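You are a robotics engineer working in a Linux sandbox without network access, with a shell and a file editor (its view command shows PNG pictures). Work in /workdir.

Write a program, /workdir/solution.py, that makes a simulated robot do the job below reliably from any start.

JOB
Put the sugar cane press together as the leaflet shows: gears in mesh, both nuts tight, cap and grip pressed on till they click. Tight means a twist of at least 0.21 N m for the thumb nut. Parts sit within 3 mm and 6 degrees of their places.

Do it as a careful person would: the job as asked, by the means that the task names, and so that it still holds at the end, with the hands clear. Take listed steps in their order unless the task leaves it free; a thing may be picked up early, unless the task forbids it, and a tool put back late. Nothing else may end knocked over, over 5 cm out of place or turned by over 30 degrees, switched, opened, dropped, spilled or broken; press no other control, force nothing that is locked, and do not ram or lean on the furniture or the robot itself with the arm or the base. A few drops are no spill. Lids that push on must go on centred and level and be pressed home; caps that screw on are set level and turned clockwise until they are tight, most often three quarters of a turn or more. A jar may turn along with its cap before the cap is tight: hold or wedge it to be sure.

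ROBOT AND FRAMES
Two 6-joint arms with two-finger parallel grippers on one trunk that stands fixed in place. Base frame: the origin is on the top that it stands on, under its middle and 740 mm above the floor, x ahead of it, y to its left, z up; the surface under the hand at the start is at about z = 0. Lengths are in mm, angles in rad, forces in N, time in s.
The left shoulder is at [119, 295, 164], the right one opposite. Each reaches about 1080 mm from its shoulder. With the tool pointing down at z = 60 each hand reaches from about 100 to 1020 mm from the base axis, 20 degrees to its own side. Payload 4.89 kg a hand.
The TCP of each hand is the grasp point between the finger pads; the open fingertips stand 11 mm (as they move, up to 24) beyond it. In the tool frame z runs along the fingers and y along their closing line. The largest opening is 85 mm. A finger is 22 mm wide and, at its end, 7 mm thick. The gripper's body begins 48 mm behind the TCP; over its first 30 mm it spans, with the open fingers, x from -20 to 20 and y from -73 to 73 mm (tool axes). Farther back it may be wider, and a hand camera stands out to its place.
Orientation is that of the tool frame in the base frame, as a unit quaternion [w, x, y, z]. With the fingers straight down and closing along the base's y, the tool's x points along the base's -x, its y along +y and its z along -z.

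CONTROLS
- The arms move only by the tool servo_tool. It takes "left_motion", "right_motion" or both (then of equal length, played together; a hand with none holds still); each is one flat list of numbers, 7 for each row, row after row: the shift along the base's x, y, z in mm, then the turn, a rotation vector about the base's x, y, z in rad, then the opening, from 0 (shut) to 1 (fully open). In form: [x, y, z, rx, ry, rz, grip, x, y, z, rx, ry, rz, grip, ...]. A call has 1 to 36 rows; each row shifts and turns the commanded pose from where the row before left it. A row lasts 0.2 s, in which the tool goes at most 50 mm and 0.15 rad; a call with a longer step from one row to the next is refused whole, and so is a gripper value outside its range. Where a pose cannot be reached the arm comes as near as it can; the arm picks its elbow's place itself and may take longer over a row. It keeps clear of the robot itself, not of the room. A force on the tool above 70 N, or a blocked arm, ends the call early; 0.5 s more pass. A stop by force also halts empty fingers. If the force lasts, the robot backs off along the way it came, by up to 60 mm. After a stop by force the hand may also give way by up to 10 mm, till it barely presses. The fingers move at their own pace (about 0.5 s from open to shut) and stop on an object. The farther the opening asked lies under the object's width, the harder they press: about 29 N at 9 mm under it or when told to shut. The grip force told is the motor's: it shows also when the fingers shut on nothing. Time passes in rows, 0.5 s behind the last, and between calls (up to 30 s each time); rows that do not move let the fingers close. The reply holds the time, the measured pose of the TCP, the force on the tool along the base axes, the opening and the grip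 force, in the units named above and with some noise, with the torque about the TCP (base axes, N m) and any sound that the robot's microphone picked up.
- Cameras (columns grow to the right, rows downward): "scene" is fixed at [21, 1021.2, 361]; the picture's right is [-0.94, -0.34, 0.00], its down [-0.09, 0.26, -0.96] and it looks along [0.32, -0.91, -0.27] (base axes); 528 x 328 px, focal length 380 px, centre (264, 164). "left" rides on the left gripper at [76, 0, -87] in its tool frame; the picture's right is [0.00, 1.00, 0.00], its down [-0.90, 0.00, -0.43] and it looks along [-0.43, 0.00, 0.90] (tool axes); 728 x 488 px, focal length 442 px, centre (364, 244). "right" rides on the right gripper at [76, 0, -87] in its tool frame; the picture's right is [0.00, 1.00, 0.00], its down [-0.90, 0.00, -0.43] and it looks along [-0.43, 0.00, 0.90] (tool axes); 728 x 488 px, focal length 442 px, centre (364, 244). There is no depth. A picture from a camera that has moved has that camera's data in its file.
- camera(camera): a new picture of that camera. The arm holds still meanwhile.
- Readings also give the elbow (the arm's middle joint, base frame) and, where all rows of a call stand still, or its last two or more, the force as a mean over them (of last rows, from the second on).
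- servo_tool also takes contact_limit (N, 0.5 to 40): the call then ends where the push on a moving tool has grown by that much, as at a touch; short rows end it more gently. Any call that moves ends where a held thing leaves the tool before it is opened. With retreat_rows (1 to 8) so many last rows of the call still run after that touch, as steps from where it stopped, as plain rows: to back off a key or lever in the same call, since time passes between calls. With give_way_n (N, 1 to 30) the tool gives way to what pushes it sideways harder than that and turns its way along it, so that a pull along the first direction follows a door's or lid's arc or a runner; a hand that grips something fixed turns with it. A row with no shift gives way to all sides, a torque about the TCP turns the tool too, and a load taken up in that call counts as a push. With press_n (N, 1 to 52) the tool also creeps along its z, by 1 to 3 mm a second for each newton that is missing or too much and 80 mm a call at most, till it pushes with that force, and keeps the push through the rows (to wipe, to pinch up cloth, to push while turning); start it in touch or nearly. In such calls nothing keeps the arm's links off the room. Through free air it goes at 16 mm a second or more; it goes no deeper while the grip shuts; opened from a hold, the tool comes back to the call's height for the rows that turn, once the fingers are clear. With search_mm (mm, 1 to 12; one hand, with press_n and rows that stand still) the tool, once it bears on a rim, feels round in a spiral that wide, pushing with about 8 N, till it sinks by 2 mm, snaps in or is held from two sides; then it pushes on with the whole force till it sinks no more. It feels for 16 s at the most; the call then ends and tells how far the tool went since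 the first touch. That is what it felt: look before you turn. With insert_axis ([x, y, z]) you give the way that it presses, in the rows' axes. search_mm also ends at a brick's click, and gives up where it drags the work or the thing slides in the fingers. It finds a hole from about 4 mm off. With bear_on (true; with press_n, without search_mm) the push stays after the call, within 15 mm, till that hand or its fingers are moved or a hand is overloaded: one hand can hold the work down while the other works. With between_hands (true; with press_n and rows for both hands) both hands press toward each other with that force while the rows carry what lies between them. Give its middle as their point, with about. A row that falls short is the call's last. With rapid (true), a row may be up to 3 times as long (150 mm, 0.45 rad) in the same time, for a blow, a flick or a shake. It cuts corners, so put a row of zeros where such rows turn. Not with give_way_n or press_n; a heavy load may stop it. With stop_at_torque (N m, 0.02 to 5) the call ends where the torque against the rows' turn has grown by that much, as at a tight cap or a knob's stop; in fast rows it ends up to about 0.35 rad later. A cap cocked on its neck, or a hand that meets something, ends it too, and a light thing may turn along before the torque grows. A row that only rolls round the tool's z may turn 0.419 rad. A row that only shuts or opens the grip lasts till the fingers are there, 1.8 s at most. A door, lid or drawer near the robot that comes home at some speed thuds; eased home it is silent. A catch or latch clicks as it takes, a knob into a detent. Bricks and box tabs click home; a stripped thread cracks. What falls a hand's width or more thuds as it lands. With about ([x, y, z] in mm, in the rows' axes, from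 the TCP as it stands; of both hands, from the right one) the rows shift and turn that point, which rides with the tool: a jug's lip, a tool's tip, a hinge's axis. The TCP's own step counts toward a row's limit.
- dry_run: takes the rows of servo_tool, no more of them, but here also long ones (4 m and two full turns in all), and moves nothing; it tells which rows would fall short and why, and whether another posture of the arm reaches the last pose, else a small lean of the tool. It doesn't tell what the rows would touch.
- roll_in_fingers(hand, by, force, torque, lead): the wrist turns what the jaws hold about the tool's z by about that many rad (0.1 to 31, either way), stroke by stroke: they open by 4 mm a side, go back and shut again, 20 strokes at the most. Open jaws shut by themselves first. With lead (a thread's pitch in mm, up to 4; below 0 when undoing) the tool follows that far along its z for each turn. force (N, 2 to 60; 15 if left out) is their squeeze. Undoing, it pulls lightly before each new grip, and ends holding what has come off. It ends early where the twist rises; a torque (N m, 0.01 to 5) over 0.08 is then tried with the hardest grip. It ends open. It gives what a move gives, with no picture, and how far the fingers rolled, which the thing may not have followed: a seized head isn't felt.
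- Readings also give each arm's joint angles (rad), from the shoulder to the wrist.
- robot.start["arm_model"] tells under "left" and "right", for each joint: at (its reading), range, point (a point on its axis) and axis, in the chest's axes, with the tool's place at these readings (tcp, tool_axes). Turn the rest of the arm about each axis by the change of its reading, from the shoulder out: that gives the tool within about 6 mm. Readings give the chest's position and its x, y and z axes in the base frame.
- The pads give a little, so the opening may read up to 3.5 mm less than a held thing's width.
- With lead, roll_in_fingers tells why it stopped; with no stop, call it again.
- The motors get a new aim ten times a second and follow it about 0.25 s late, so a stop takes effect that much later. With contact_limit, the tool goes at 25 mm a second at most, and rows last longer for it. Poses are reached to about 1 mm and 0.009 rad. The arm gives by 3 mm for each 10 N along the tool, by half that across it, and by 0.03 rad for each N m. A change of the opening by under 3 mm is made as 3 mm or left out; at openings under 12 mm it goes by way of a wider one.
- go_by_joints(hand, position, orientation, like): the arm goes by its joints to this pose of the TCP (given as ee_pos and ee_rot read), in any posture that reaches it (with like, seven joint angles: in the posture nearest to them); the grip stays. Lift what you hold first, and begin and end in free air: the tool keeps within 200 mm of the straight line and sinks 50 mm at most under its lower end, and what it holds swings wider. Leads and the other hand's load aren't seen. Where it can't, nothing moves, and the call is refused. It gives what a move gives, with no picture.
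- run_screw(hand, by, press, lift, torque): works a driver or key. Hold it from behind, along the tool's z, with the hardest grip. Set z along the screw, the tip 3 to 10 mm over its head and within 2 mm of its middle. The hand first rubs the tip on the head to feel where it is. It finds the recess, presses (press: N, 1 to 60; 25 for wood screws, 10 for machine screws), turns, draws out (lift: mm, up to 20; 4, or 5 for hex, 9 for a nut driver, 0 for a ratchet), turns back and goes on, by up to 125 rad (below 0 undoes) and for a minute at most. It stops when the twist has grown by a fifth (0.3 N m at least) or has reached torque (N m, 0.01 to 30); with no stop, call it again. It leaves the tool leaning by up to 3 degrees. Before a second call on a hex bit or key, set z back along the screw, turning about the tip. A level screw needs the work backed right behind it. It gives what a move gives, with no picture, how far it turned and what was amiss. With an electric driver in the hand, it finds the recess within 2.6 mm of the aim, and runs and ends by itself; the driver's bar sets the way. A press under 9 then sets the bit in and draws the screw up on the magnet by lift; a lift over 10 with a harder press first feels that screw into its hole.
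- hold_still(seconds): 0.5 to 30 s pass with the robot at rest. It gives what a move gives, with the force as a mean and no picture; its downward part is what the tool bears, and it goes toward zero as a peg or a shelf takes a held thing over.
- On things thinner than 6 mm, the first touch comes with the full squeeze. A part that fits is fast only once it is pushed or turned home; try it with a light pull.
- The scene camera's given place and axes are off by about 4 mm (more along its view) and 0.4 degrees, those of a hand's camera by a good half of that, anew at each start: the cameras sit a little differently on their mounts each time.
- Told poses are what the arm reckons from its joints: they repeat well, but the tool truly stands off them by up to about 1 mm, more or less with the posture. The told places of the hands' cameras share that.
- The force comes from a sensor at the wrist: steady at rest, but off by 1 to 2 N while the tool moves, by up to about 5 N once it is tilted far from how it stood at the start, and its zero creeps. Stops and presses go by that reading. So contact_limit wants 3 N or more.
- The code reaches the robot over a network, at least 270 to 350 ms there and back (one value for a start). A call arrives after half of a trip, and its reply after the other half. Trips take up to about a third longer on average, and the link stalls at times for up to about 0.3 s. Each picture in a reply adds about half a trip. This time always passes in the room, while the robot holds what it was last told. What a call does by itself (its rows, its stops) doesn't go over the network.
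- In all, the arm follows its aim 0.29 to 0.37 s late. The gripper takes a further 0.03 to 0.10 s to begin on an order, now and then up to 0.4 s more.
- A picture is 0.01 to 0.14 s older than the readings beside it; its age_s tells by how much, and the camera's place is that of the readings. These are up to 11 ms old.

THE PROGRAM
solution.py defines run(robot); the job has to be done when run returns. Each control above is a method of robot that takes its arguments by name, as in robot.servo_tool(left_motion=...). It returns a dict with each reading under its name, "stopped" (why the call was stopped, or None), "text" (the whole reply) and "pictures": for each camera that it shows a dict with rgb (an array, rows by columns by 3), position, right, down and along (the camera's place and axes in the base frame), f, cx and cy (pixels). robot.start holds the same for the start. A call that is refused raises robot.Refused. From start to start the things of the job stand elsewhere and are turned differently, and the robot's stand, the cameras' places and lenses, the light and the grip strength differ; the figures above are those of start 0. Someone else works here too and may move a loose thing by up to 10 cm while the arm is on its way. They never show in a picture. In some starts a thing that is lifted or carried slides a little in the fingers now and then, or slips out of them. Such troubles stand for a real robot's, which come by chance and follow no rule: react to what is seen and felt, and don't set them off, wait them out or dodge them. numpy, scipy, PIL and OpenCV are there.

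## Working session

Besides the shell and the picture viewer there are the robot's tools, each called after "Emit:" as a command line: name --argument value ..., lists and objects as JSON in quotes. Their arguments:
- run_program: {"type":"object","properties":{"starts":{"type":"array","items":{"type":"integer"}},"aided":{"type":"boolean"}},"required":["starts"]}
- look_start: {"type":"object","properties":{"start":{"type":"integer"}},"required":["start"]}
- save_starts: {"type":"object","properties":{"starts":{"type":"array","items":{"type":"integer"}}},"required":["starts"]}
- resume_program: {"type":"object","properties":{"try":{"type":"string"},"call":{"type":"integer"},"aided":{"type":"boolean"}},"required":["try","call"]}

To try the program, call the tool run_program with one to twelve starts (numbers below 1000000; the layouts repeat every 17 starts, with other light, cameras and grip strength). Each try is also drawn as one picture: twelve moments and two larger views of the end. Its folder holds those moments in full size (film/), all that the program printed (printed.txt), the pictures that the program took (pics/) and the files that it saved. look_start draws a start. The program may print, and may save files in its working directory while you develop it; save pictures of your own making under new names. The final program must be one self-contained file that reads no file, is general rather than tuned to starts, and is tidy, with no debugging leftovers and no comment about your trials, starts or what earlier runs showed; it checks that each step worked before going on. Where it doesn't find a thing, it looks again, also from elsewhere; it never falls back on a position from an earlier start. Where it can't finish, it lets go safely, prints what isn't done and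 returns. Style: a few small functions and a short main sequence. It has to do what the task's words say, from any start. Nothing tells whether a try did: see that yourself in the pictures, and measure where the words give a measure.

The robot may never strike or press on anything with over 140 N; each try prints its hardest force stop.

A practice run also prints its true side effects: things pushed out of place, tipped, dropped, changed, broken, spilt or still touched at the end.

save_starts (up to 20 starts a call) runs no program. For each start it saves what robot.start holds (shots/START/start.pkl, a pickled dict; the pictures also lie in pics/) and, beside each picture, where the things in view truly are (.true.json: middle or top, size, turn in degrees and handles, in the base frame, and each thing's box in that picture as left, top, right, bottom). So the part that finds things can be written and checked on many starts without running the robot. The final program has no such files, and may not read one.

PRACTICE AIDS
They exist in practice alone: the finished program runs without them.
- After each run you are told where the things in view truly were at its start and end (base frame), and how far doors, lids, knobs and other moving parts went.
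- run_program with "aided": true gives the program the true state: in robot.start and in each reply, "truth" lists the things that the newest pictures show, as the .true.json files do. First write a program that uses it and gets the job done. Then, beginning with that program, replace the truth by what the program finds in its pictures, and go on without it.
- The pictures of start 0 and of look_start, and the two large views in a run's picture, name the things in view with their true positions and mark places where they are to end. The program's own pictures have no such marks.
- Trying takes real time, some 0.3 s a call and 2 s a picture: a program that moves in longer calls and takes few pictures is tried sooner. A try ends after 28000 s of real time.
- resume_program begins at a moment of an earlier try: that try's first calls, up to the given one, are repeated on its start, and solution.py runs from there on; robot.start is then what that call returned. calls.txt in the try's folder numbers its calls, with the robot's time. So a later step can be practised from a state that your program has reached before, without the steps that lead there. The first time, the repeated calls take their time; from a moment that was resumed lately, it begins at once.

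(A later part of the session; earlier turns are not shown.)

```bash
cd /workdir && cat src/a_geometry.py src/b_parts.py
```

```text
"""Assemble the sugar cane press in the order of its leaflet.

Lengths are in mm and angles in rad; a pose is a 4 x 4 matrix in the robot's base frame.
"""
import copy
import itertools
from collections import deque
from dataclasses import dataclass
from functools import cached_property, lru_cache

import cv2
import numpy as np
from scipy.optimize import least_squares
from scipy.spatial import cKDTree
from scipy.spatial.transform import Rotation

X, Y, Z = np.eye(3)
PI = np.pi


class Trouble(Exception):
    """Something did not work and may be tried again; place is where to look first."""

    def __init__(self, message, place=None):
        super().__init__(message)
        self.place = place


class Mistaken(Trouble):
    """A part is not where it seemed to be, so that what is seen at that place is to be doubted."""


class Surprise(Trouble):
    """A part is still in plain view where it was, so that the step can be planned anew without looking round."""


# ---------------------------------------------------------------- geometry

def unit(v):
    return v / np.linalg.norm(v, axis=-1, keepdims=True)


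def pose(position=(0, 0, 0), turn=(0, 0, 0)):
    T = np.eye(4)
    T[:3, :3] = turn if np.ndim(turn) == 2 else Rotation.from_rotvec(turn).as_matrix()
    T[:3, 3] = position
    return T


def at(x=0.0, y=0.0, z=0.0, yaw=0.0):
    return pose((x, y, z), yaw * Z)


def inverse(T):
    return pose(-T[:3, 3] @ T[:3, :3], T[:3, :3].T)


def apply(T, points):
    return np.asarray(points, float) @ T[:3, :3].T + T[:3, 3]


def yaw_of(T, axis=0):
    return np.arctan2(T[1, axis], T[0, axis])


def wrap(angle, period=2 * PI):
    return (angle + period / 2) % period - period / 2


def turn_between(A, B):
    return Rotation.from_matrix(B[:3, :3] @ A[:3, :3].T).as_rotvec()


def gap(A, B):
    return np.linalg.norm(A[:3, 3] - B[:3, 3])


def tilt_between(A, B):
    return np.arccos(np.clip(A[:3, 2] @ B[:3, 2], -1, 1))


def corners_of(x0, x1, y0, y1, z0, z1):
    return np.array([(x, y, z) for x in (x0, x1) for y in (y0, y1) for z in (z0, z1)])


def polar(radius, angle):
    return np.c_[radius * np.cos(angle), radius * np.sin(angle)]


def circle(r, x=0.0, y=0.0):
    return polar(r, np.linspace(0, 2 * PI, 16 + 4 * int(r), endpoint=False)) + (x, y)


def hexagon(across_flats):
    return polar(across_flats / np.sqrt(3), PI / 6 + np.arange(6) * PI / 3)


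def box(x0, x1, y0, y1):
    return np.array([(x0, y0), (x1, y0), (x1, y1), (x0, y1)], float)


class Prism:
    """A counter-clockwise outline drawn out from z0 to z1; a bore if it is hollow."""

    def __init__(self, corners, z0, z1, hollow=False):
        self.corners, self.z0, self.z1, self.hollow = corners, z0, z1, hollow
        sides = np.roll(corners, -1, 0) - corners
        counts = np.ceil(np.linalg.norm(sides, axis=1) / 2).astype(int)
        self.normals = unit(sides)[:, ::-1] * (1, -1)
        self.rim = np.vstack([a + np.outer(np.arange(n) + 0.5, d / n) for a, d, n in zip(corners, sides, counts)])
        self.along = np.repeat(unit(sides), counts, axis=0)
        self.outward = self.along[:, ::-1] * ((-1, 1) if hollow else (1, -1))

    def outline_from(self, eye):
        """Points on its upright edges that are sharp or that bound it as seen from eye."""
        facing = ((eye[:2] - self.corners) * self.normals).sum(1) > 0
        sharp = (self.normals * np.roll(self.normals, 1, 0)).sum(1) < 0.55
        corners = [] if self.hollow else self.corners[(facing != np.roll(facing, 1)) | (facing & sharp)]
        return np.array([(*c, z) for c in corners for z in np.arange(self.z0 + 1, self.z1 - 0.5, 2.0)]).reshape(-1, 3)


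def bore(corners, z0, z1):
    return Prism(corners, z0, z1, hollow=True)


def raised(flat, z):
    return np.c_[flat, np.full(len(flat), float(z))]


class Shape:
    """The solid model of a kind of part, standing on z = 0 as it does in the press."""

    def __init__(self, colour, period, *prisms):
        self.colour, self.period, self.prisms = colour, period, prisms
        solid = np.vstack([raised(p.corners, z) for p in prisms if not p.hollow for z in (p.z0, p.z1)])
        self.low, self.high = solid.min(0), solid.max(0)
        self.middle = (self.low + self.high) / 2
        self.grain = max(0.15, (self.high - self.low).max() / 2000)
        self.levels = np.unique([(p.z0, p.z1) for p in prisms])
        self.layers = np.zeros((len(self.levels), *np.int32((self.high - self.low)[1::-1] / self.grain + 2)), np.uint8)
        for p in prisms:
            for k in np.flatnonzero((self.levels >= p.z0) & (self.levels < p.z1)):
                cv2.fillPoly(self.layers[k], [self.cells(p.corners)], int(not p.hollow))

    def cells(self, flat):
        return np.int32((flat - self.low[:2]) / self.grain + 0.5)

    def holds(self, points):
        solid = ((points > self.low) & (points < self.high)).all(-1)
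        x, y = self.cells(points[solid, :2]).T
        solid[solid] = self.layers[np.searchsorted(self.levels, points[solid, 2]) - 1, y, x]
        return solid

    @cached_property
    def rims(self):
        """Points and directions of its sharp level edges."""
        found = []
        for p in self.prisms:
            for z, up in ((p.z0, -0.35), (p.z1, 0.35)):
                inside, above, beside = (self.holds(raised(p.rim + side * p.outward, z + rise))
                                         for side, rise in ((-0.35, -up), (-0.35, up), (0.35, -up)))
                found.append(np.c_[raised(p.rim, z), raised(p.along, 0)][inside & ~above & ~beside])
        return np.hsplit(np.vstack(found), 2)

    @cached_property
    def skin(self):
        """Points spread over its walls and tops."""
        grid = np.mgrid[self.low[0]:self.high[0]:6, self.low[1]:self.high[1]:6].reshape(2, -1).T
        tops = [raised(grid, z)[self.holds(raised(grid, z - 0.1)) & ~self.holds(raised(grid, z + 0.1))]
                for z in self.levels]
        walls = [raised(p.rim[::2], z) for p in self.prisms if not p.hollow
                 for z in np.linspace(p.z0, p.z1, 2 + int(p.z1 - p.z0) // 6)]
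        return np.vstack(tops + walls)

    def hides(self, points, eye):
        """Which of the points it hides from eye, all in its own frame."""
        rays = unit(eye - points) + 1e-9
        ends = np.sort([(self.low - points) / rays, (self.high - points) / rays], axis=0)
        near, far = np.maximum(ends[0].max(1), 0.8), ends[1].min(1)
        hidden = far > near
        steps = near[hidden, None] + (far - near)[hidden, None] * np.linspace(0.02, 1, 40) ** 2
        hidden[hidden] = self.holds(points[hidden, None] + steps[..., None] * rays[hidden, None]).any(1)
        return hidden

    def edges_from(self, eye):
        """Points and directions of the edges that can be seen from eye."""
        upright = np.vstack([p.outline_from(eye) for p in self.prisms])
        points, along = np.vstack([self.rims[0], upright]), np.vstack([self.rims[1], np.tile(Z, (len(upright), 1))])
        aside = unit(np.cross(along, eye - points))
        seen = ~self.hides(points + 0.35 * aside, eye) | ~self.hides(points - 0.35 * aside, eye)
        return points[seen], along[seen]


# ---------------------------------------------------------------- the parts

AXES = (-48.0, 0.0, 48.0)       # roller axes along the base
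RODS = (-118.0, 118.0)          # tie rods along the base
THROW = 105.0                   # from the crank's hub to its pin


def gear_outline():
    radii, flanks = np.array([19, 23.3, 27.3, 27.3, 23.3, 19]), np.array([-2.9, -2.4, -1, 1, 2.4, 2.9])
    return polar(np.tile(radii, 12), (np.arange(12)[:, None] * PI / 6 + flanks / radii).ravel())


def crank_outline():
    return np.vstack([polar(15, np.linspace(1.54, 2 * PI - 1.54, 20)),
                      polar(12, np.linspace(-1.54, 1.54, 16)) + (THROW, 0)])


def pad_outline(half, tip):
    """A finger's pad along the tool's z and x, with the fingers wide open."""
    quarter = polar(4, np.linspace(0, PI / 2, 5)) + (tip - 4, half - 4)
    return np.vstack([(-27, -half), quarter[::-1] * (1, -1), quarter, (-27, half)])


def roller(hex_top, *stub):
    return Shape("grey", PI / 3, Prism(circle(7), 0, 12), Prism(circle(22.8), 12, 83), Prism(circle(21.6), 83, 84),
                 Prism(circle(7), 84, 100), Prism(hexagon(10.4), 100, hex_top - 2),
                 Prism(hexagon(8.3), hex_top - 2, hex_top), *stub)


SHAPES = {
    "pads": Shape("black", 0,
                  Prism(pad_outline(11.2, 10.1), -48.9, -43.8), Prism(pad_outline(10.8, 10.6), -43.8, -42.5),
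                  Prism(pad_outline(10.8, 10.6), 42.5, 43.8), Prism(pad_outline(11.2, 10.1), 43.8, 48.9)),
    "post": Shape("black", 0, Prism(circle(77), 0, 60), Prism(circle(62), 60, 228)),
    "leaflet": Shape("paper", 2 * PI, Prism(box(8, 195, -206, 206), 0, 20), Prism(box(70, 195, -206, 206), 20, 140),
                     Prism(box(190, 500, -900, 900), 0, 300)),
    "brink": Shape("grey", 2 * PI, Prism(box(-900, 900, 0, 300), -10, 40)),
    "base": Shape("red", PI, Prism(box(-138.5, 138.5, -35.5, 35.5), 0, 29.7),
                  *[p for x in AXES for p in (Prism(circle(11.5, x), 29, 44.7), bore(circle(7.5, x), 30, 45))],
                  *[Prism(circle(4, x), 29, 144.5) for x in RODS]),
    "holder": Shape("wood", PI, Prism(box(-110, 110, -32, 32), 0, 20),
                    *[bore(circle(7.6, x), 2, 20) for x in (-75, 0, 75)]),
    "rack": Shape("wood", 2 * PI, Prism(box(-110, 110, -28, 28), 0, 8),
                  *[Prism(box(x - 4.5, x + 4.5, -21, 21), 8, 17) for x in (-85, -35)]),
    "pan": Shape("grey", 2 * PI, Prism(box(-88, 88, -29.2, 29.2), 0, 14.5), Prism(box(-13, 13, -62, -27), 0, 11.5),
                 bore(box(-85.5, 85.5, -26.7, 26.7), 2, 15), bore(box(-10.5, 10.5, -63, -26), 2, 15),
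                 *[bore(circle(12.8, x), 0, 2) for x in AXES]),
    "side roller": roller(116),
    "drive roller": roller(125, Prism(circle(4), 125, 133), Prism(circle(3.2), 133, 134)),
    "spacer": Shape("grey", 0, Prism(circle(10), 0, 89), bore(circle(5.6), 0, 89)),
    "plate": Shape("red", PI, Prism(box(-135, 135, -25, 25), 0, 10),
                   *[bore(circle(10.8, x), 0, 10) for x in AXES], *[bore(circle(4.6, x), 0, 10) for x in RODS]),
    "bushing": Shape("brass", 0, Prism(circle(10.1), 0, 10), Prism(circle(14.5), 10, 14), bore(circle(7.7), 0, 14)),
    "washer": Shape("grey", 0, Prism(circle(12), 0, 2), bore(circle(4.7), 0, 2)),
    "nut": Shape("black", 0, Prism(circle(8.3), 0, 5), Prism(circle(13.8), 4.2, 13), Prism(circle(13.1), 13, 14),
                 bore(circle(4.4), 0, 14)),
    "gear": Shape("grey", PI / 3, Prism(gear_outline(), 0, 14), bore(hexagon(11.3), 0, 14)),
    "crank": Shape("red", 2 * PI, Prism(crank_outline(), 0, 10), Prism(circle(5, THROW), 10, 39.5),
                   bore(hexagon(11.5), 0, 10)),
    "cap": Shape("black", 0, Prism(circle(10.3), 0, 13), Prism(circle(7.5), 13, 16), bore(circle(4.3), 0, 10)),
    "grip": Shape("wood", 0, Prism(circle(12.5), 0, 59), Prism(circle(9.5), 59, 62), bore(circle(5.4), 0, 31)),
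}
# What the arms keep clear of at the back: the leaflet's slanting page and the wall behind it.
SHAPES["leaflet"].skin = np.vstack([np.mgrid[-212:213:8, 0:270:8].reshape(2, -1).T @ [Y, Z + X / 2],
                                    np.mgrid[215:216, -900:900:20, 0:700:20].reshape(3, -1).T])
# Of the drop beyond an edge of the table, only the edge itself is kept clear of.
SHAPES["brink"].skin = np.outer(np.arange(-900, 900, 8), X)

# How the parts may lie about, as turns from the way they stand in the press.
STANDING, LYING, UPSIDE_DOWN = 0 * Y, PI / 2 * Y, PI * Y
RESTS = {**dict.fromkeys(SHAPES, (STANDING,)),
         **dict.fromkeys(("side roller", "drive roller", "spacer"), (STANDING, LYING)),
         **dict.fromkeys(("nut", "cap", "grip"), (STANDING, LYING, UPSIDE_DOWN)),
         "bushing": (STANDING, 1.16 * Y, UPSIDE_DOWN),
         "crank": (STANDING, PI / 2 * X, -PI / 2 * X, 3.4 * Y),
         "pan": (STANDING, UPSIDE_DOWN)}


def resting(kind, turn=STANDING, height=0.0):
    """The pose in which a part rests at this height, with its middle over the origin."""
    shape, T = SHAPES[kind], pose(turn=turn)
    return pose((*-apply(T, shape.middle)[:2], height - apply(T, shape.skin)[:, 2].min())) @ T


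@dataclass(eq=False)
class Thing:
    kind: str
    pose: np.ndarray

    @property
    def shape(self):
        return SHAPES[self.kind]

    @property
    def middle(self):
        return apply(self.pose, self.shape.middle)

    @property
    def skin(self):
        return apply(self.pose, self.shape.skin)

    @property
    def bottom(self):
        return self.skin[:, 2].min()

    @property
    def upright(self):
        return self.pose[2, 2] > 0.98

    @property
    def lying(self):
        return abs(self.pose[2, 2]) < 0.7

    def turned_over(self):
        """The same part in the same place, end for end."""
        heart = apply(self.pose, 47.5 * Z) if "roller" in self.kind else self.middle
        T = pose(heart, PI * (Z if self.lying else self.pose[:3, 1])) @ pose(-heart) @ self.pose
        return Thing(self.kind, at(z=self.bottom - Thing(self.kind, T).bottom) @ T)


@lru_cache(maxsize=None)
def hand_boxes(opening):
    """The hand as rows of x0, x1, y0, y1, z0, z1 in the tool frame: fingers first, then what is behind them."""
    h, tip = opening / 2, tip_reach(opening)
    finger = [(-11, 11, h, h + 7.5, tip - 6, tip), (-11.5, 11.5, h, h + 14, tip - 42, tip - 6),
              (-19, 19, h, min(h + 38, 74), -49, tip - 42)]
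    mirrored = [(x0, x1, -y1, -y0, z0, z1) for x0, x1, y0, y1, z0, z1 in finger]
    return np.array(finger + mirrored + [(-19, 19, -74, 74, -100, -49), (-57, 0, -19, 19, -122, -82),
                                         (0, 101, -15, 15, -128, -82)])


@lru_cache(maxsize=None)
def finger_shape(opening):
    return Shape("black", 0, *[Prism(box(*b[:4]), *b[4:]) for b in hand_boxes(opening)[:6]])


def tip_reach(opening):
    """How far the fingertips stand beyond the TCP."""
    return np.sqrt(57.05 ** 2 - (opening / 2 - 5) ** 2) - 32.5


def lowest_tip(tool, opening):
    return min(apply(tool, corners_of(*b))[:, 2].min() for b in hand_boxes(round(opening))[[0, 3]])
```

```bash
cd /workdir && cat src/c_vision.py
```

```text
# ---------------------------------------------------------------- seeing

FINGERTIPS = np.array([0.0, 33.0, 112.0])       # as a hand's camera sees them
FAINT = 0.12                                    # an edge that shows more clearly than this is taken to be there
LEAN_ODDS = 0.85                                # a leaning fit has to be this much clearer than a level one


def ramp(value, zero, one):
    return np.clip((value - zero) / (one - zero), 0, 1)


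class View:
    """One picture of a hand's camera."""

    def __init__(self, picture, hand):
        self.hand, self.opening = hand, round(hand.opening)
        self.focal, self.centre = picture["f"], np.array([picture["cx"], picture["cy"]]) - 0.5
        axes = np.column_stack([picture[axis] for axis in ("right", "down", "along")])
        self.told = pose(picture["position"], Rotation.from_matrix(axes).as_matrix())
        self.image = cv2.GaussianBlur(picture["rgb"].astype(np.float32), (0, 0), 0.8)
        self.size = np.array(self.image.shape[1::-1])

    @property
    def camera(self):
        return self.told @ self.hand.correction

    @property
    def tool(self):
        return self.told @ inverse(self.hand.mount)

    def project(self, points, camera=None):
        seen = apply(inverse(self.camera if camera is None else camera), points)
        return self.centre + self.focal * seen[..., :2] / np.maximum(seen[..., 2:], 1)

    def shows(self, pixels, margin=4):
        return ((pixels > margin) & (pixels < self.size - margin)).all(-1)

    @cached_property
    def colours(self):
        """How surely each pixel has each of the parts' colours, judged against the blue of the table."""
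        red, green, blue = np.moveaxis(np.log(self.image + 8), 2, 0)
        table = blue - red > np.percentile(blue - red, 75)
        a, b, light = (v - np.median(v[table]) for v in (red - green, blue - green, green))
        grey = np.maximum(ramp(a - b, 0.14, 0.26), ramp(light, 0.35, 0.5)) * ramp(a - b, 0.85, 0.55)
        maps = {"red": ramp(a + b, 0.25, 0.55), "wood": ramp(a - b, 0.6, 0.9) * ramp(abs(a + b + 0.03), 0.4, 0.2),
                "brass": ramp(b, -0.15, -0.35) * ramp(a + b, 0.0, -0.15), "grey": grey,
                "black": grey * ramp(light, 0.1, -0.25), "paper": grey * ramp(light, -0.3, 0.0)}
        maps["table"] = 1 - np.max(list(maps.values()), axis=0)
        return {name: np.uint8(255 * sure) for name, sure in maps.items()}

    @cached_property
    def open_ground(self):
        """Where the fingers don't cover the picture."""
        mask = np.full(self.image.shape[:2], 255, np.uint8)
        for b in hand_boxes(self.opening)[:6]:
            cv2.fillConvexPoly(mask, cv2.convexHull(np.int32(self.project(apply(self.tool, corners_of(*b))))), 0)
        return cv2.erode(mask, np.ones((25, 25), np.uint8))

    @cached_property
    def edge_maps(self):
        """How clearly an edge runs through each pixel, for eight directions of its normal."""
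        smooth = cv2.GaussianBlur(np.log(self.image + 30), (0, 0), 0.7)
        du, dv = (cv2.Sobel(smooth, cv2.CV_32F, *d, scale=1 / 8) for d in ((1, 0), (0, 1)))
        slopes = [np.linalg.norm(np.float32(c) * du + np.float32(s) * dv, axis=2)
                  for c, s in polar(1, np.arange(8) * PI / 8)]
        excess = [np.maximum(slopes[k] - slopes[k - 4] - 0.004, 0) for k in range(8)]
        return np.array([np.uint8(255 * e / (e + 0.035)) for e in excess])

    def cells(self, pixels):
        return tuple(np.moveaxis(np.clip(np.rint(pixels).astype(int), 0, self.size - 1), -1, 0)[::-1])

    def brightness(self, points):
        return np.log(self.image[self.cells(self.project(points))].mean())

    def support(self, pixels, normals):
        direction = np.rint(np.arctan2(normals[:, 1], normals[:, 0]) * 8 / PI).astype(int) % 8
        return self.edge_maps[(direction, *self.cells(pixels))] / 255

    def nearest_edges(self, pixels, normals, reach):
        """The edge found along each normal within reach, and a weight for it."""
        offsets = np.arange(-reach - 1, reach + 1.1, 0.5)
        line = np.float32(pixels[:, None] + offsets[:, None] * normals[:, None])
        profile = cv2.remap(self.image, line[..., 0], line[..., 1], cv2.INTER_CUBIC, borderMode=cv2.BORDER_REPLICATE)
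        slope = np.linalg.norm(profile[:, 2:] - profile[:, :-2], axis=2) / (profile.mean((1, 2))[:, None] + 30)
        before, here, after = slope[:, :-2], slope[:, 1:-1], slope[:, 2:]
        peaks = ((here >= after) & (here > before)) * here * np.exp(-0.5 * (offsets[2:-2] / reach) ** 2)
        best = np.arange(len(pixels)), peaks.argmax(1)
        fine = 0.25 * (before - after)[best] / np.minimum((before - 2 * here + after)[best], -1e-6)
        found = offsets[2:-2][best[1]] + np.clip(fine, -0.5, 0.5)
        return pixels + found[:, None] * normals, ramp(peaks[best], 0.015, 0.12)

    def edges_of(self, thing, others=()):
        """The edge points of a thing that this view should show, in its frame, and their normals in the picture."""
        eye = self.camera[:3, 3]
        local, along = thing.shape.edges_from(apply(inverse(thing.pose), eye))
        points = apply(thing.pose, local)
        seen = self.shows(self.project(points))
        fingers = [] if thing.kind == "pads" else [(finger_shape(self.opening), self.tool)]
        for shape, T in fingers + [(t.shape, t.pose) for t in others]:
            seen[seen] = ~shape.hides(apply(inverse(T), points[seen]), apply(inverse(T), eye))
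        run = self.project(apply(thing.pose, local + 0.1 * along)) - self.project(points)
        return local[seen], unit(run[seen] + 1e-9)[:, ::-1] * (1, -1)


def neighbours(thing, others):
    return [t for t in others if t is not thing
            and np.linalg.norm(t.middle - thing.middle) < 90 + np.linalg.norm(t.shape.middle - t.shape.low)]


def evidence(thing, views, others=()):
    """For every edge point of the thing in these views, how clearly the edge is there."""
    sights = [(view, *view.edges_of(thing, others)) for view in views]
    return np.concatenate([[0]] + [view.support(view.project(apply(thing.pose, p)), n) for view, p, n in sights])


def clearness(thing, views, others=()):
    support = evidence(thing, views, others)
    return support.sum() / (len(support) + 15)


def sweep(thing, views, frame, shift, turn, others=()):
    """The pose with the clearest edges among shifts in the frame's xy plane and turns about its z."""
    step = 1.5 * min((np.linalg.norm(v.camera[:3, 3] - thing.middle) / v.focal for v in views), default=10)
    line = np.linspace(-shift, shift, 2 * int(shift / step) + 1) * (shift >= step)
    shifts = np.array(np.meshgrid(line, line)).reshape(2, -1).T @ frame[:3, :2].T
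    arm = np.linalg.norm(apply(inverse(frame), thing.skin)[:, :2], axis=1).max()
    count = min(int(turn * arm / step / 1.5), 8)
    best = -np.inf, thing.pose
    for angle in np.linspace(-turn, turn, 2 * count + 1) * (count > 0):
        turned = Thing(thing.kind, frame @ at(yaw=angle) @ inverse(frame) @ thing.pose)
        total, number = np.zeros(len(shifts)), 1
        for view in views:
            points, normals = view.edges_of(turned, others)
            some = slice(None, None, 1 + len(points) // 300)
            pixels = view.project(apply(turned.pose, points[some]) + shifts[:, None])
            total, number = total + view.support(pixels, normals[some]).sum(1), number + len(points[some])
        best = max(best, (total.max() / number, pose(shifts[total.argmax()]) @ turned.pose), key=lambda b: b[0])
    return best[1]


def align(thing, views, frame, doubt, others=(), reaches=(3, 2, 1.5)):
    """Pull a thing's edges onto those of the pictures.

    doubt tells how far it may shift along and turn about the frame's axes; six more numbers free the camera too.
    Returns the thing's pose and the camera's change.
    """
    doubt = np.r_[doubt, np.zeros(12 - len(doubt))]
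    free, back = doubt > 0, inverse(frame) @ thing.pose

    def poses(scaled):
        change = np.zeros(12)
        change[free] = scaled * doubt[free]
        return (frame @ pose(change[:3], change[3:6]) @ back,
                pose(FINGERTIPS + change[6:9], change[9:]) @ pose(-FINGERTIPS))

    def misfit(scaled):
        T, camera = poses(scaled)
        return np.concatenate([0.5 * scaled] + [w * ((v.project(apply(T, p), v.camera @ camera) - found) * n).sum(1)
                                                for v, p, n, found, w in matches])

    scaled = np.zeros(free.sum())
    for reach in reaches:
        T, camera = poses(scaled)
        sights = [(view, *view.edges_of(Thing(thing.kind, T), others)) for view in views]
        matches = [(v, p, n, *v.nearest_edges(v.project(apply(T, p), v.camera @ camera), n, reach))
                   for v, p, n in sights if len(p)]
        scaled = least_squares(misfit, scaled, loss="soft_l1", f_scale=reach / 6, max_nfev=12).x
    return poses(scaled)


def propped(thing, others):
    """Whether one of the others is near enough to hold a thing up."""
    return any(cKDTree(other.skin).query(thing.skin)[0].min() < 8 for other in neighbours(thing, others))


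def locate(thing, views, others=(), shift=0.0, turn=0.0, rise=0.0):
    """Fit a thing that rests on something level. Returns it at its better pose, and how clearly it is there."""
    others = neighbours(thing, others)
    turn = turn if thing.shape.period or thing.lying else 0.0
    if thing.bottom < 1 or not propped(thing, others):
        thing, rise = Thing(thing.kind, at(z=-thing.bottom) @ thing.pose), 0.0
    found = Thing(thing.kind, sweep(thing, views, pose(thing.middle), shift, turn, others))
    found.pose = align(found, views, pose(found.middle), (3, 3, rise, 0, 0, 0.1 * (turn > 0)), others)[0]
    return found, clearness(found, views, others)


def locate_freely(thing, views, others=()):
    """Fit a thing that may lean any way."""
    found, others, keyed = Thing(thing.kind, thing.pose), neighbours(thing, others), thing.shape.period > 2
    for (shift, turn), axis in itertools.product(((6, 0.4), (3, 0.2), (2, 0.1)), (1, 2, 0)):
        frame = pose(found.middle, np.roll(found.pose[:3, :3], axis, axis=1))
        found.pose = sweep(found, views, frame, shift, turn * (keyed or axis > 0), others)
    found.pose = align(found, views, frame, (2, 2, 2, 0.05, 0.05, 0.05 * keyed), others)[0]
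    if propped(found, others):
        return found, clearness(found, views, others)
    return locate(found, views, others) if found.lying or found.kind == "crank" else (found, 0.0)


def camera_offset(views):
    """How a camera sits off its told place, by where the open fingers are in its pictures."""
    view = copy.copy(views[0])
    view.image = np.median([v.image for v in views], axis=0)
    view.__dict__.pop("edge_maps", None)
    frame, pads = view.camera @ pose(FINGERTIPS), view.tool @ pose(turn=np.column_stack([Z, X, Y]))
    guesses = [Thing("pads", sweep(Thing("pads", pose(depth * frame[:3, 2]) @ pads), [view], frame, 8, 0))
               for depth in range(-10, 11, 2)]
    seen = align(max(guesses, key=lambda guess: clearness(guess, [view])), [view], frame, (3, 3, 3, 0, 0, 0.01))[0]
    return inverse(view.told) @ pads @ inverse(seen) @ view.camera


def best_views(views, point, count=4):
    """The views that show a point from nearest."""
    def shown(view):
        pixel = view.project(point)
        return view.shows(pixel, 30) and view.open_ground[view.cells(pixel)]

    return sorted(filter(shown, views), key=lambda v: np.linalg.norm(v.camera[:3, 3] - point))[:count]


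CELL, CORNER, CELLS = 2.0, np.array([-80.0, -760.0]), (470, 780)


def overhead(views, colour, height):
    """A map of the table, in rows along x and columns along y, of where the views agree on a colour at this height."""
    total, weights = 0.0, 1e-6
    for view in views:
        lens = np.array([[view.focal, 0, view.centre[0]], [0, view.focal, view.centre[1]], [0, 0, 1]])
        cells = np.array([[0, CELL, CORNER[0]], [CELL, 0, CORNER[1]], [0, 0, height], [0, 0, 1]])
        sure, seen = (cv2.warpPerspective(image, lens @ inverse(view.camera)[:3] @ cells, CELLS[::-1],
                                          flags=cv2.INTER_LINEAR | cv2.WARP_INVERSE_MAP)
                      for image in (view.colours[colour], view.open_ground))
        x, y, z = (*(c + CELL * k for c, k in zip(CORNER, np.ogrid[:CELLS[0], :CELLS[1]])), height)
        ex, ey, ez = view.camera[:3, 3]
        weight = np.float32((1 + ((x - ex) ** 2 + (y - ey) ** 2) / (z - ez) ** 2) ** -2) * seen
        total, weights = total + weight * sure, weights + weight
    return total / weights / 255


def footprint(kind, rest):
    """The height of a resting part's widest cut, and that cut less its surroundings as a filter."""
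    shape = SHAPES[kind]
    skin = apply(rest, shape.skin)
    half = int(np.linalg.norm(skin[:, :2], axis=1).max() / CELL * 1.1) + 6
    grid = (np.indices((2 * half + 1,) * 2).reshape(2, -1).T - half) * CELL
    heights = np.arange(skin[:, 2].max() - 0.7, skin[:, 2].min(), -1.0)
    cuts = np.array([shape.holds(apply(inverse(rest), np.c_[grid, np.full(len(grid), z)])) for z in heights])
    widest = np.argmax(cuts.sum(1) >= 0.93 * cuts.sum(1).max())
    cut = np.float32(cuts[widest].reshape(2 * half + 1, -1))
    ring = cv2.dilate(cut, cv2.getStructuringElement(cv2.MORPH_ELLIPSE, (7 + half // 12 * 2,) * 2)) - cut
    return heights[widest], cut / cut.sum() - ring / ring.sum()


def match(chart, mask, yaws):
    """Poses at which a turned filter fits a map, with their scores, the best first."""
    scores, turns = np.zeros_like(chart), np.zeros_like(chart)
    for yaw in yaws:
        spin = cv2.getRotationMatrix2D((len(mask) // 2,) * 2, np.degrees(yaw), 1)
        score = cv2.filter2D(chart, -1, cv2.warpAffine(mask, spin, mask.shape))
        turns[score > scores], scores = yaw, np.maximum(score, scores)
    peaks = map(tuple, np.argwhere((scores > 0.2) & (scores == cv2.dilate(scores, np.ones((11, 11))))))
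    return [(at(*(CORNER + CELL * np.array(p)), 0, turns[p]), scores[p])
            for p in sorted(peaks, key=lambda p: -scores[p])]


def blobs(kind, rest, views):
    """Likely places of a part at rest like this, with how well its colour fills them: a list for each way round."""
    height, mask = footprint(kind, rest)
    chart = overhead([view for view in views if view.camera[2, 3] > height + 80], SHAPES[kind].colour, height)
    period = SHAPES[kind].period if abs(rest[2, 2]) > 0.9 else 2 * PI
    yaws = np.arange(0, PI, min(12 / len(mask), 0.3)) if period >= PI else np.zeros(1)
    return [[(Thing(kind, T @ rest), filled) for T, filled in match(chart, mask, half + yaws)]
            for half in (0, PI)[:1 + (period > PI)]]


def find_leaflet(views):
    """The leaflet, by the bright lower edge of its page."""
    mask = np.zeros((221, 221), np.float32)
    mask[106:110, 5:216], mask[111:115, 5:216] = -1 / 844, 1 / 844
    places = match(overhead(views, "paper", 0), mask, np.arange(-0.12, 0.13, 0.015))
    if not places:
        raise Trouble("the leaflet was not found")
    return Thing("leaflet", places[0][0])


def find_brinks(views):
    """The table's two ends and its near edge, by where its colour stops."""
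    table = overhead(views, "table", 0)
    x = CORNER[0] + CELL * np.flatnonzero(np.median(table[:, 130:630], axis=1) > 0.3)
    y = CORNER[1] + CELL * np.flatnonzero(np.median(table[170:320], axis=0) > 0.5)
    return [Thing("brink", T) for T in (at(y=y[0], yaw=PI), at(y=y[-1]), at(x=x[0], yaw=PI / 2))]


def overlaps(thing, others):
    """Whether a thing would stand inside one of the others."""
    def inside(a, b):
        points = a.skin + 2 * unit((a.middle - a.skin) * (1, 1, 0) + 1e-9)
        higher, lower = (b.shape.holds(apply(inverse(b.pose), points + dz * Z)) for dz in (2, -2))
        return (higher & lower).mean() > 0.04

    def coincide(a, b):
        return np.linalg.norm(a.middle - b.middle) < (12.5 if a.kind == b.kind else 6)

    return any(coincide(thing, other) or inside(thing, other) or inside(other, thing)
               for other in neighbours(thing, others))


def novelty(thing, others):
    """The share of a thing's edges that are not those of the others."""
    rims = [apply(other.pose, other.shape.rims[0]) for other in neighbours(thing, others)]
    return (cKDTree(np.vstack(rims)).query(apply(thing.pose, thing.shape.rims[0]))[0] > 2).mean() if rims else 1.0


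def find(kind, views, known, count=1, heights=(0,), hints=(), leaning=False, doubts=()):
    """The count clearest parts of a kind that are none of the known things, resting at these heights or near a hint.

    What is seen at one of the places in doubt counts for less.
    """
    def possible(thing):
        props = [other for other in known if other.kind != "leaflet"]
        supported = -2 < thing.bottom and (thing.bottom < 2 or propped(thing, props))
        return supported and best_views(views, thing.middle) and not overlaps(thing, known)

    def fitted(guess):
        return locate(guess, best_views(views, guess.middle), known, 5, turn_doubt(guess), 1.5 * leaning)

    def rating(fit):
        filled = max([0.4] + [share for guess, share in guesses if np.linalg.norm(guess.middle - fit[0].middle) < 25])
        return fit[1] * filled * novelty(fit[0], known) ** 0.5

    def rank(fit):
        return -rating(fit) * 0.6 ** sum(np.linalg.norm(fit[0].middle - place) < 12 for place in doubts)

    fits, guesses, found = [fitted(hint) for hint in hints if possible(hint)], [], []
    if leaning or sum(clear > 0.45 for _, clear in fits) < count:
        for turn, height in itertools.product(RESTS[kind], heights):
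            for places in blobs(kind, resting(kind, turn, height), views):
                spares = 1 if leaning and height else 3
                guesses += itertools.islice((place for place in places if possible(place[0])), count + spares)
    fits += [fitted(guess) for guess, _ in guesses]
    for thing, _ in sorted(fits, key=rank)[:(count + 3) * leaning]:
        thing, clear = locate_freely(thing, best_views(views, thing.middle), known)
        fits.append((thing, LEAN_ODDS * clear))
    for fit in sorted(fits, key=rank):
        apart = all(np.hypot(*(fit[0].middle - other.middle)[:2]) > 15 for other in found)
        if len(found) < count and apart and rating(fit) > 0.14 and possible(fit[0]) and not overlaps(fit[0], found):
            found.append(fit[0])
    return found


def turn_doubt(thing):
    return PI / 12 if thing.kind == "gear" else 0.15 if thing.lying or thing.shape.period > 2 else 0.0


def pick_out_drive(rollers, views, known, surely):
    """Name the roller with the longest shaft the drive roller, if that is surely among them or clearly longer."""
    def longer(roller):
        near, others = best_views(views, roller.middle, 5), neighbours(roller, known)
        drive, side = (evidence(Thing(f"{role} roller", roller.pose), near, others) - 0.3 for role in ("drive", "side"))
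        return drive.sum() - side.sum()

    if rollers and (surely or max(map(longer, rollers)) > 0):
        max(rollers, key=longer).kind = "drive roller"


def examine(part, views, others):
    """How a part turns out to lie when seen from near by, and how clearly it is there."""
    turn = PI / 6 if "roller" in part.kind and part.upright else 0.08
    fits = [locate(part, views, others, 5, turn, 1)]
    for _ in range(2 * (len(RESTS[part.kind]) > 2 or "roller" in part.kind and part.lying)):
        fits.append(locate(fits[-1][0].turned_over(), views, others, 5, turn, 1))
    seen, clear = max(fits, key=lambda fit: (evidence(fit[0], views, neighbours(part, others)) - FAINT).sum())
    if clear < 0.5 or not seen.upright:
        leaning, clearer = locate_freely(seen, views, others)
        if LEAN_ODDS * clearer > clear:
            return leaning, clearer
    return seen, clear
```

```bash
cd /workdir && cat src/d_arms.py src/e_bench.py
```

```text
# ---------------------------------------------------------------- the arms

DOWN = pose(turn=PI * Y)
STROKE = 85.0
WRIST, SIDESTEP, KNUCKLE, UPPER_ARM, FOREARM = 242.0, 134.0, 100.0, 425.0, 392.0


class Hand:
    """One arm with its gripper, its camera and the part that it holds (posed in the tool frame)."""

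    def __init__(self, robot, name):
        self.robot, self.name, self.side = robot, name, 1 if name == "left" else -1
        self.shoulder = np.add(robot.start["chest position"], robot.start["arm_model"][name]["point"][0])
        self.reading, self.heard, self.grip = robot.start, "", 1.0
        self.load = None
        self.origin = self.taken_at = None      # the poses of the load and of the tool when it was taken
        self.correction, self.mounts, self.base = np.eye(4), [], None

    def read(self, what):
        return np.array(self.reading[f"{self.name}_{what}"])

    @property
    def tool(self):
        return pose(self.read("ee_pos"), Rotation.from_quat(np.roll(self.read("ee_rot"), -1)).as_matrix())

    @property
    def opening(self):
        return float(self.read("opening"))

    @property
    def mount(self):
        mean = np.mean(self.mounts, axis=0)
        return pose(mean[:3, 3], Rotation.from_matrix(mean[:3, :3]).as_matrix())

    @property
    def held(self):
        return Thing(self.load.kind, self.tool @ self.load.pose)

    def look(self):
        view = View(self.robot.camera(camera=self.name)["pictures"][self.name], self)
        self.mounts.append(inverse(self.tool) @ view.told)
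        return view

    def roll_axes(self, wrist, z):
        """The normal of the arm's plane, and the tool's x and y when the last joint is at zero."""
        x, y, _ = wrist - self.shoulder
        bearing = np.arctan2(y, x) + self.side * np.arcsin(min(1.0, SIDESTEP / np.hypot(x, y)))
        normal = np.array([-np.sin(bearing), np.cos(bearing), 0])
        outward = unit(np.cross(z, normal))
        return normal, -outward, np.cross(outward, z)

    def posture(self, tool):
        """The wrist's radius and bearing from the shoulder; the tool's height, lean outward and across, and roll."""
        z = tool[:3, 2]
        wrist = tool[:3, 3] - WRIST * z
        _, x0, y0 = self.roll_axes(wrist, z)
        x, y, _ = wrist - self.shoulder
        radius, roll = np.hypot(x, y), np.arctan2(tool[:3, 0] @ y0, tool[:3, 0] @ x0)
        return np.array([radius, np.arctan2(y, x), tool[2, 3], z @ (x, y, 0) / radius, z @ (-y, x, 0) / radius, roll])

    def tool_at(self, posture):
        radius, bearing, height, outward, across, roll = posture
        x, y = np.cos(bearing), np.sin(bearing)
        downward = np.sqrt(max(0, 1 - outward ** 2 - across ** 2))
        z = np.array([outward * x - across * y, outward * y + across * x, -downward])
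        wrist = np.array([self.shoulder[0] + radius * x, self.shoulder[1] + radius * y, height - WRIST * z[2]])
        return pose(wrist + WRIST * z, np.column_stack([*self.roll_axes(wrist, z)[1:], z])) @ at(yaw=roll)

    def links(self, tool):
        """The arm as rods (end, end, radius), and whether the tool is within its easy reach."""
        z = tool[:3, 2]
        wrist = tool[:3, 3] - WRIST * z
        radius, *_, roll = self.posture(tool)
        normal, x0, _ = self.roll_axes(wrist, z)
        inward, knuckle = -self.side * normal, wrist + KNUCKLE * x0
        span = knuckle - SIDESTEP * inward - self.shoulder
        length = np.linalg.norm(span)
        lift = np.arccos(np.clip((UPPER_ARM ** 2 + length ** 2 - FOREARM ** 2) / (2 * UPPER_ARM * length), -1, 1))
        elbow = self.shoulder + Rotation.from_rotvec(-lift * normal).apply(span * UPPER_ARM / length)
        housing = self.shoulder + SIDESTEP * inward
        rods = [(self.shoulder, housing + 10 * inward, 62), (housing, elbow + SIDESTEP * inward, 55),
                (elbow, self.shoulder + span, 45), (self.shoulder + span, knuckle, 50), (knuckle, wrist, 50),
                (wrist, tool[:3, 3] - 135 * z, 42)]
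        return rods, radius > 275 and abs(roll) < 2.8 and abs(z @ normal) < 0.8 and 165 < length < 790

    def path(self, *stops, pace=45.0):
        """Poses through the stops that swing round the shoulder, in steps that the arm takes in a row."""
        poses = [stops[0]]
        for start, end in zip(stops, stops[1:]):
            a, b = self.posture(start), self.posture(end)
            count = 1 + int(max(gap(start, end) / pace, np.linalg.norm(turn_between(start, end)) / 0.135))
            while True:
                leg = [self.tool_at(p) for p in np.linspace(a, b, count + 1)]
                if all(gap(A, B) < 45 and np.linalg.norm(turn_between(A, B)) < 0.14 for A, B in zip(leg, leg[1:])):
                    break
                count += 1 + count // 8
            poses += leg[1:]
        return poses

    def motion(self, poses):
        rows = [(*(B[:3, 3] - A[:3, 3]), *turn_between(A, B), self.grip) for A, B in zip(poses, poses[1:])]
        return {f"{self.name}_motion": np.ravel(rows).tolist()}

    def reaches(self, poses):
        some = poses[:-1:1 + len(poses) // 34] + poses[-1:]
        try:
            return "every row is in reach" in self.robot.dry_run(**self.motion(some))["text"]
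        except self.robot.Refused:
            return False

    def follow(self, poses, **options):
        """Move through the poses, the first being the present one. Returns why the move ended early, if it did."""
        poses = poses + poses[-1:]
        for k in range(0, len(poses) - 1, 36):
            self.reading = self.robot.servo_tool(**self.motion(poses[k:k + 37]), **options)
            self.heard += str(self.reading.get("heard", ""))
            if self.load and (self.opening < 5 or "left the tool" in self.reading["text"]):
                kind, self.load = self.load.kind, None
                raise Trouble(f"the {kind} has slipped out of the fingers", self.tool[:3, 3])
            if self.reading["stopped"] or gap(self.tool, poses[:k + 37][-1]) > 6:
                return self.reading["stopped"] or "out of reach"

    def move(self, tool, pace=45.0, **options):
        return self.follow(self.path(self.tool, tool, pace=pace), **options)

    def rise(self, by, **options):
        return self.move(at(z=by) @ self.tool, **options)

    def settle(self, tool, tips=((0, 0, 0),)):
        """Come as near to a pose as the arm can, judged by how far off sideways these points of the tool frame are."""
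        for attempt in range(6):
            off = np.abs(apply(tool, tips) - apply(self.tool, tips))[:, :2].max()
            if off < 0.25 + 0.05 * attempt and gap(tool, self.tool) < 1:
                return
            self.move(tool, contact_limit=8)

    def open_to(self, width):
        self.grip = float(np.clip(width / STROKE, 0, 1))
        self.follow([self.tool] * 2)


class Space:
    """The room that some things and the table leave for one hand."""
    HEIGHTS = (170, 215, 265, 330, 110, 50, 0)      # at which to cross the table, the preferred ones first

    def __init__(self, hand, things):
        points = np.vstack([thing.skin for thing in things])
        self.hand, self.points, self.eases = hand, cKDTree(points), {}
        self.tall = cKDTree(points[(points[:, 2] > 40) & (np.hypot(*(points - hand.shoulder).T[:2]) > 90)])

    def room(self, tool, opening, load=None):
        """How far the fingers, the rest of the hand with its load, and the arm stay from everything."""
        boxes = hand_boxes(round(opening))
        low, high = boxes[:, ::2], boxes[:, 1::2]
        local = apply(inverse(tool), self.points.data[self.points.query_ball_point(apply(tool, (20, 0, -55)), 145)])
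        local = local[((local > low.min(0) - 25) & (local < high.max(0) + 25)).all(1), None]
        gaps = np.linalg.norm(local - np.clip(local, low, high), axis=2).min(0, initial=25)
        gaps = np.minimum(gaps, tool[2, 3] + np.minimum(low * tool[2, :3], high * tool[2, :3]).sum(1))
        body = gaps[[2, 5, 6, 7, 8]].min()
        if load:
            skin = apply(tool, load.skin[::3])
            body = min(body, skin[:, 2].min(), self.points.query(skin, distance_upper_bound=25)[0].min())
        arm = [self.tall.query(np.linspace(a, b, 12), distance_upper_bound=100)[0].min() - radius
               for a, b, radius in self.hand.links(tool)[0]]
        return np.array([gaps[[0, 1, 3, 4]].min(), body, min(arm)])

    def ease(self, tool, opening):
        """How comfortably the hand stands at a pose; minus infinity where it can't."""
        key = (opening, *np.round(tool[:3].ravel(), 2))
        if key not in self.eases:
            able = tool[2, 2] < -0.45 and self.hand.side * tool[1, 3] > -230 and self.hand.links(tool)[1]
            least = (self.room(tool, opening) / (1.5, 6, 8)).min() if able else 0
            strain = 0.1 * abs(self.hand.posture(tool)[5]) + 3 * (1 + tool[2, 2]) if least > 1 else np.inf
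            self.eases[key] = min(least, 5) - strain
        return self.eases[key]

    def ways(self, start, end, opening, load=None):
        """Paths up, across and down that leave room, the better ones first."""
        def lifted(T, height):
            lowest = min(lowest_tip(T, opening), apply(T, load.skin)[:, 2].min() if load else np.inf)
            return at(z=max(0.0, height - lowest)) @ T

        def way(A, B):
            return self.hand.path(start, A, B, pace=30 if load else 45) + self.hand.path(B, end, pace=20)[1:]

        tight, tried = [], []
        for height in self.HEIGHTS if np.hypot(*(start - end)[:2, 3]) > 60 else sorted(self.HEIGHTS):
            above = lifted(start, height), lifted(end, height)
            if not any(np.allclose(above, other) for other in tried):
                tried.append(above)
                least = min(self.room(T, opening, load).min() for T in self.hand.path(*above, pace=20))
                if least > 18:
                    yield way(*above)
                elif least > 5:
                    tight.append((least, above))
        yield from (way(*above) for _, above in sorted(tight, key=lambda option: -option[0]))


# ---------------------------------------------------------------- the bench

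# Where the left hand looks at the table from, as x, y, z and pitch; mirrored for the right hand.
LOOKOUTS = ((450, 330, 395, 0.3), (300, 290, 395, 0.3), (290, 300, 230, 0.9), (260, 70, 230, 0.9),
            (300, 60, 395, 0.3), (450, 60, 395, 0.3), (605, 100, 395, 0.3), (605, 380, 395, 0.3))
STOCK = {"plate": 1, "holder": 1, "rack": 1, "pan": 1, "crank": 1, "side roller": 3, "gear": 3, "washer": 2,
         "spacer": 2, "grip": 1, "bushing": 3, "cap": 1, "nut": 2}
ON_RACK = {"spacer": (0, 8), "washer": (0, 17)}     # heights at which these may stand
LEVELS = (0, 8, 18, 31, 116, 129, 147)              # heights at which a fallen part may have come to rest


def family(kind):
    return kind.split()[-1]


def lookout(hand, x, y, z, pitch):
    return pose((x, y * hand.side, z), pitch * Y) @ DOWN


class Bench:
    """The two hands and what is known to stand on the table."""

    def __init__(self, robot):
        self.robot, self.hands = robot, [Hand(robot, "left"), Hand(robot, "right")]
        self.fixed = [Thing("post", at(*place[:2])) for place in [np.zeros(2)] + [hand.shoulder for hand in self.hands]]
        self.built, self.loose = [], []
        self.glances = deque(maxlen=10)     # close pictures taken since anything was last touched
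        self.tried, self.doubts = [], []    # grasps tried in the present step, and where a part was seen in error

    @property
    def things(self):
        return self.fixed + self.built + self.loose

    def without(self, part):
        return [thing for thing in self.things if thing is not part]

    def way_to(self, hand, tool, then=()):
        """The best way to a pose that the arm can follow, also on through further poses, or None."""
        ways = Space(hand, self.things).ways(hand.tool, tool, hand.opening, hand.load)
        return next((way for way in ways if hand.reaches(way + list(then))), None)

    def travel(self, hand, tool, way=None):
        way = way or self.way_to(hand, tool)
        stopped = hand.follow(way) if way else "no free way"
        if stopped:
            raise Trouble(f"the {hand.name} hand did not get where it was sent ({stopped})", tool[:3, 3])

    def park(self, hand):
        rest = at(500, 430 * hand.side, 410) @ DOWN
        if gap(hand.tool, rest) > 10:
            self.travel(hand, rest)

    def use(self, hand):
        """Clear the way for a hand."""
        for other in self.hands:
            if other is not hand:
                self.park(other)

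    def look_from(self, hand, tools):
        """Pictures from those of the poses that the hand can get to."""
        views = []
        for tool in tools:
            way = self.way_to(hand, tool)
            if way:
                self.travel(hand, tool, way)
                views.append(hand.look())
        return views

    def inspect(self, hand, tool):
        """Two pictures of what lies before the fingers: one with the tool rolled aside, one from this pose."""
        space, sense = Space(hand, self.things), np.copysign(1, hand.posture(tool)[5])
        rolled = (tool @ at(yaw=sense * roll) for roll in (-1.5, 1.5, -1, 1, -0.5, 0.5))
        aside = next((T for T in rolled if abs(hand.posture(T)[5]) < 2.8 and space.room(T, hand.opening).min() > 10
                      and self.way_to(hand, T, hand.path(T, tool))), at(z=30) @ tool)
        views = self.look_from(hand, [aside])
        self.travel(hand, tool)
        views.append(hand.look())
        self.glances += views
        return views

    def look_about(self, place):
        """Pictures of the ground round a place, from four sides."""
        hand = self.hands[int(place[1] < 0)]
        self.use(hand)
        radius, bearing, *_ = hand.posture(pose(place) @ DOWN)
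        tools = [hand.tool_at((np.clip(radius, 300, 660), bearing, 235, 0, 0, roll)) for roll in (-2.4, -0.8, 0.8, 2.4)]
        self.glances += self.look_from(hand, tools)

    def survey(self, shift=0.0):
        """Pictures of the whole table from both hands."""
        views = []
        for hand in self.hands:
            self.use(hand)
            hand.open_to(STROKE)
            views += self.look_from(hand, [lookout(hand, min(x, self.fixed[-1].pose[0, 3] - 10), y + shift, z, pitch)
                                           for x, y, z, pitch in LOOKOUTS])
        return views

    def take_stock(self, views, wanted="", hints=()):
        """Find everything that isn't built in yet; the wanted kind of part is sought on top of other things too."""
        hints, self.loose = self.loose + list(hints), []
        for kind in sorted(STOCK, key=lambda kind: family(kind) == wanted):
            count = STOCK[kind] - sum(family(thing.kind) == family(kind) for thing in self.built)
            if count:
                sought = family(kind) == wanted
                known = [Thing(kind, hint.pose) for hint in hints if family(hint.kind) == family(kind)]
                heights = LEVELS if sought else ON_RACK.get(kind, (0,))
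                found = find(kind, views, self.things, count, heights, known, sought, self.doubts)
                if kind == "side roller" and all(thing.kind != "drive roller" for thing in self.built):
                    pick_out_drive(found, views, self.things, surely=len(found) == count)
                self.loose += found
        for thing in self.loose:
            if thing.kind == "rack" and any(apply(inverse(thing.pose), washer.middle)[0] > 0 for washer in self.loose
                                            if washer.kind == "washer" and abs(washer.bottom - 17) < 2):
                thing.pose = thing.pose @ at(yaw=PI)

    def calibrate(self, hand, views):
        """Learn how a hand's camera points, and where this arm finds the base, by looking at it from three sides."""
        self.use(hand)
        far = best_views([view for view in views if view.hand is hand], self.built[0].middle, 2)
        base = locate(self.built[0], far, shift=6, turn=0.03)[0]
        close = self.look_from(hand, [base.pose @ at(z=z, yaw=yaw) @ DOWN
                                      for z, yaw in ((230, 0), (230, PI), (230, PI / 2), (160, PI / 2))])
        seen, pointing = align(base, close + far, base.pose, (3, 3, 1, 0, 0, 0.02, 0, 0, 0, 0.01, 0.01, 0.002),
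                               reaches=(6, 4, 3, 2, 1.5))
        hand.correction, hand.base = hand.correction @ pointing, at(*seen[:2, 3], 0, yaw_of(seen))
        self.built[0].pose = hand.base
        if len(close) < 3 or clearness(Thing("base", seen), close) < 0.4:
            raise Trouble("the base was not seen clearly")
        return close

    def get_bearings(self, shift=0.0):
        """Look the table over, calibrate the cameras, and find the base and the parts."""
        self.fixed, self.built = self.fixed[:3], []
        for hand in self.hands:
            hand.correction = np.eye(4)
            hand.rise(410 - hand.tool[2, 3])
        for hand in sorted(self.hands, key=lambda hand: -hand.side * hand.tool[1, 3]):
            self.park(hand)
        ahead = self.look_from(self.hands[0], [lookout(self.hands[0], 400, y + shift, 395, 0.1) for y in (160, -60)])
        self.fixed.append(find_leaflet(ahead))
        views = self.survey(shift)
        for hand in self.hands:
            hand.correction = camera_offset([view for view in views if view.hand is hand])
        self.fixed[3:] = [*find_brinks(views), find_leaflet(views)]
        self.built = find("base", views, self.fixed + find("plate", views, self.fixed))
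        if not self.built:
            raise Trouble("the base was not found")
        if self.built[0].pose[1, 0] > 0:
            self.built[0].pose = self.built[0].pose @ at(yaw=PI)
        for hand in self.hands[::-1]:
            views += self.calibrate(hand, views)
        self.take_stock(views)
```

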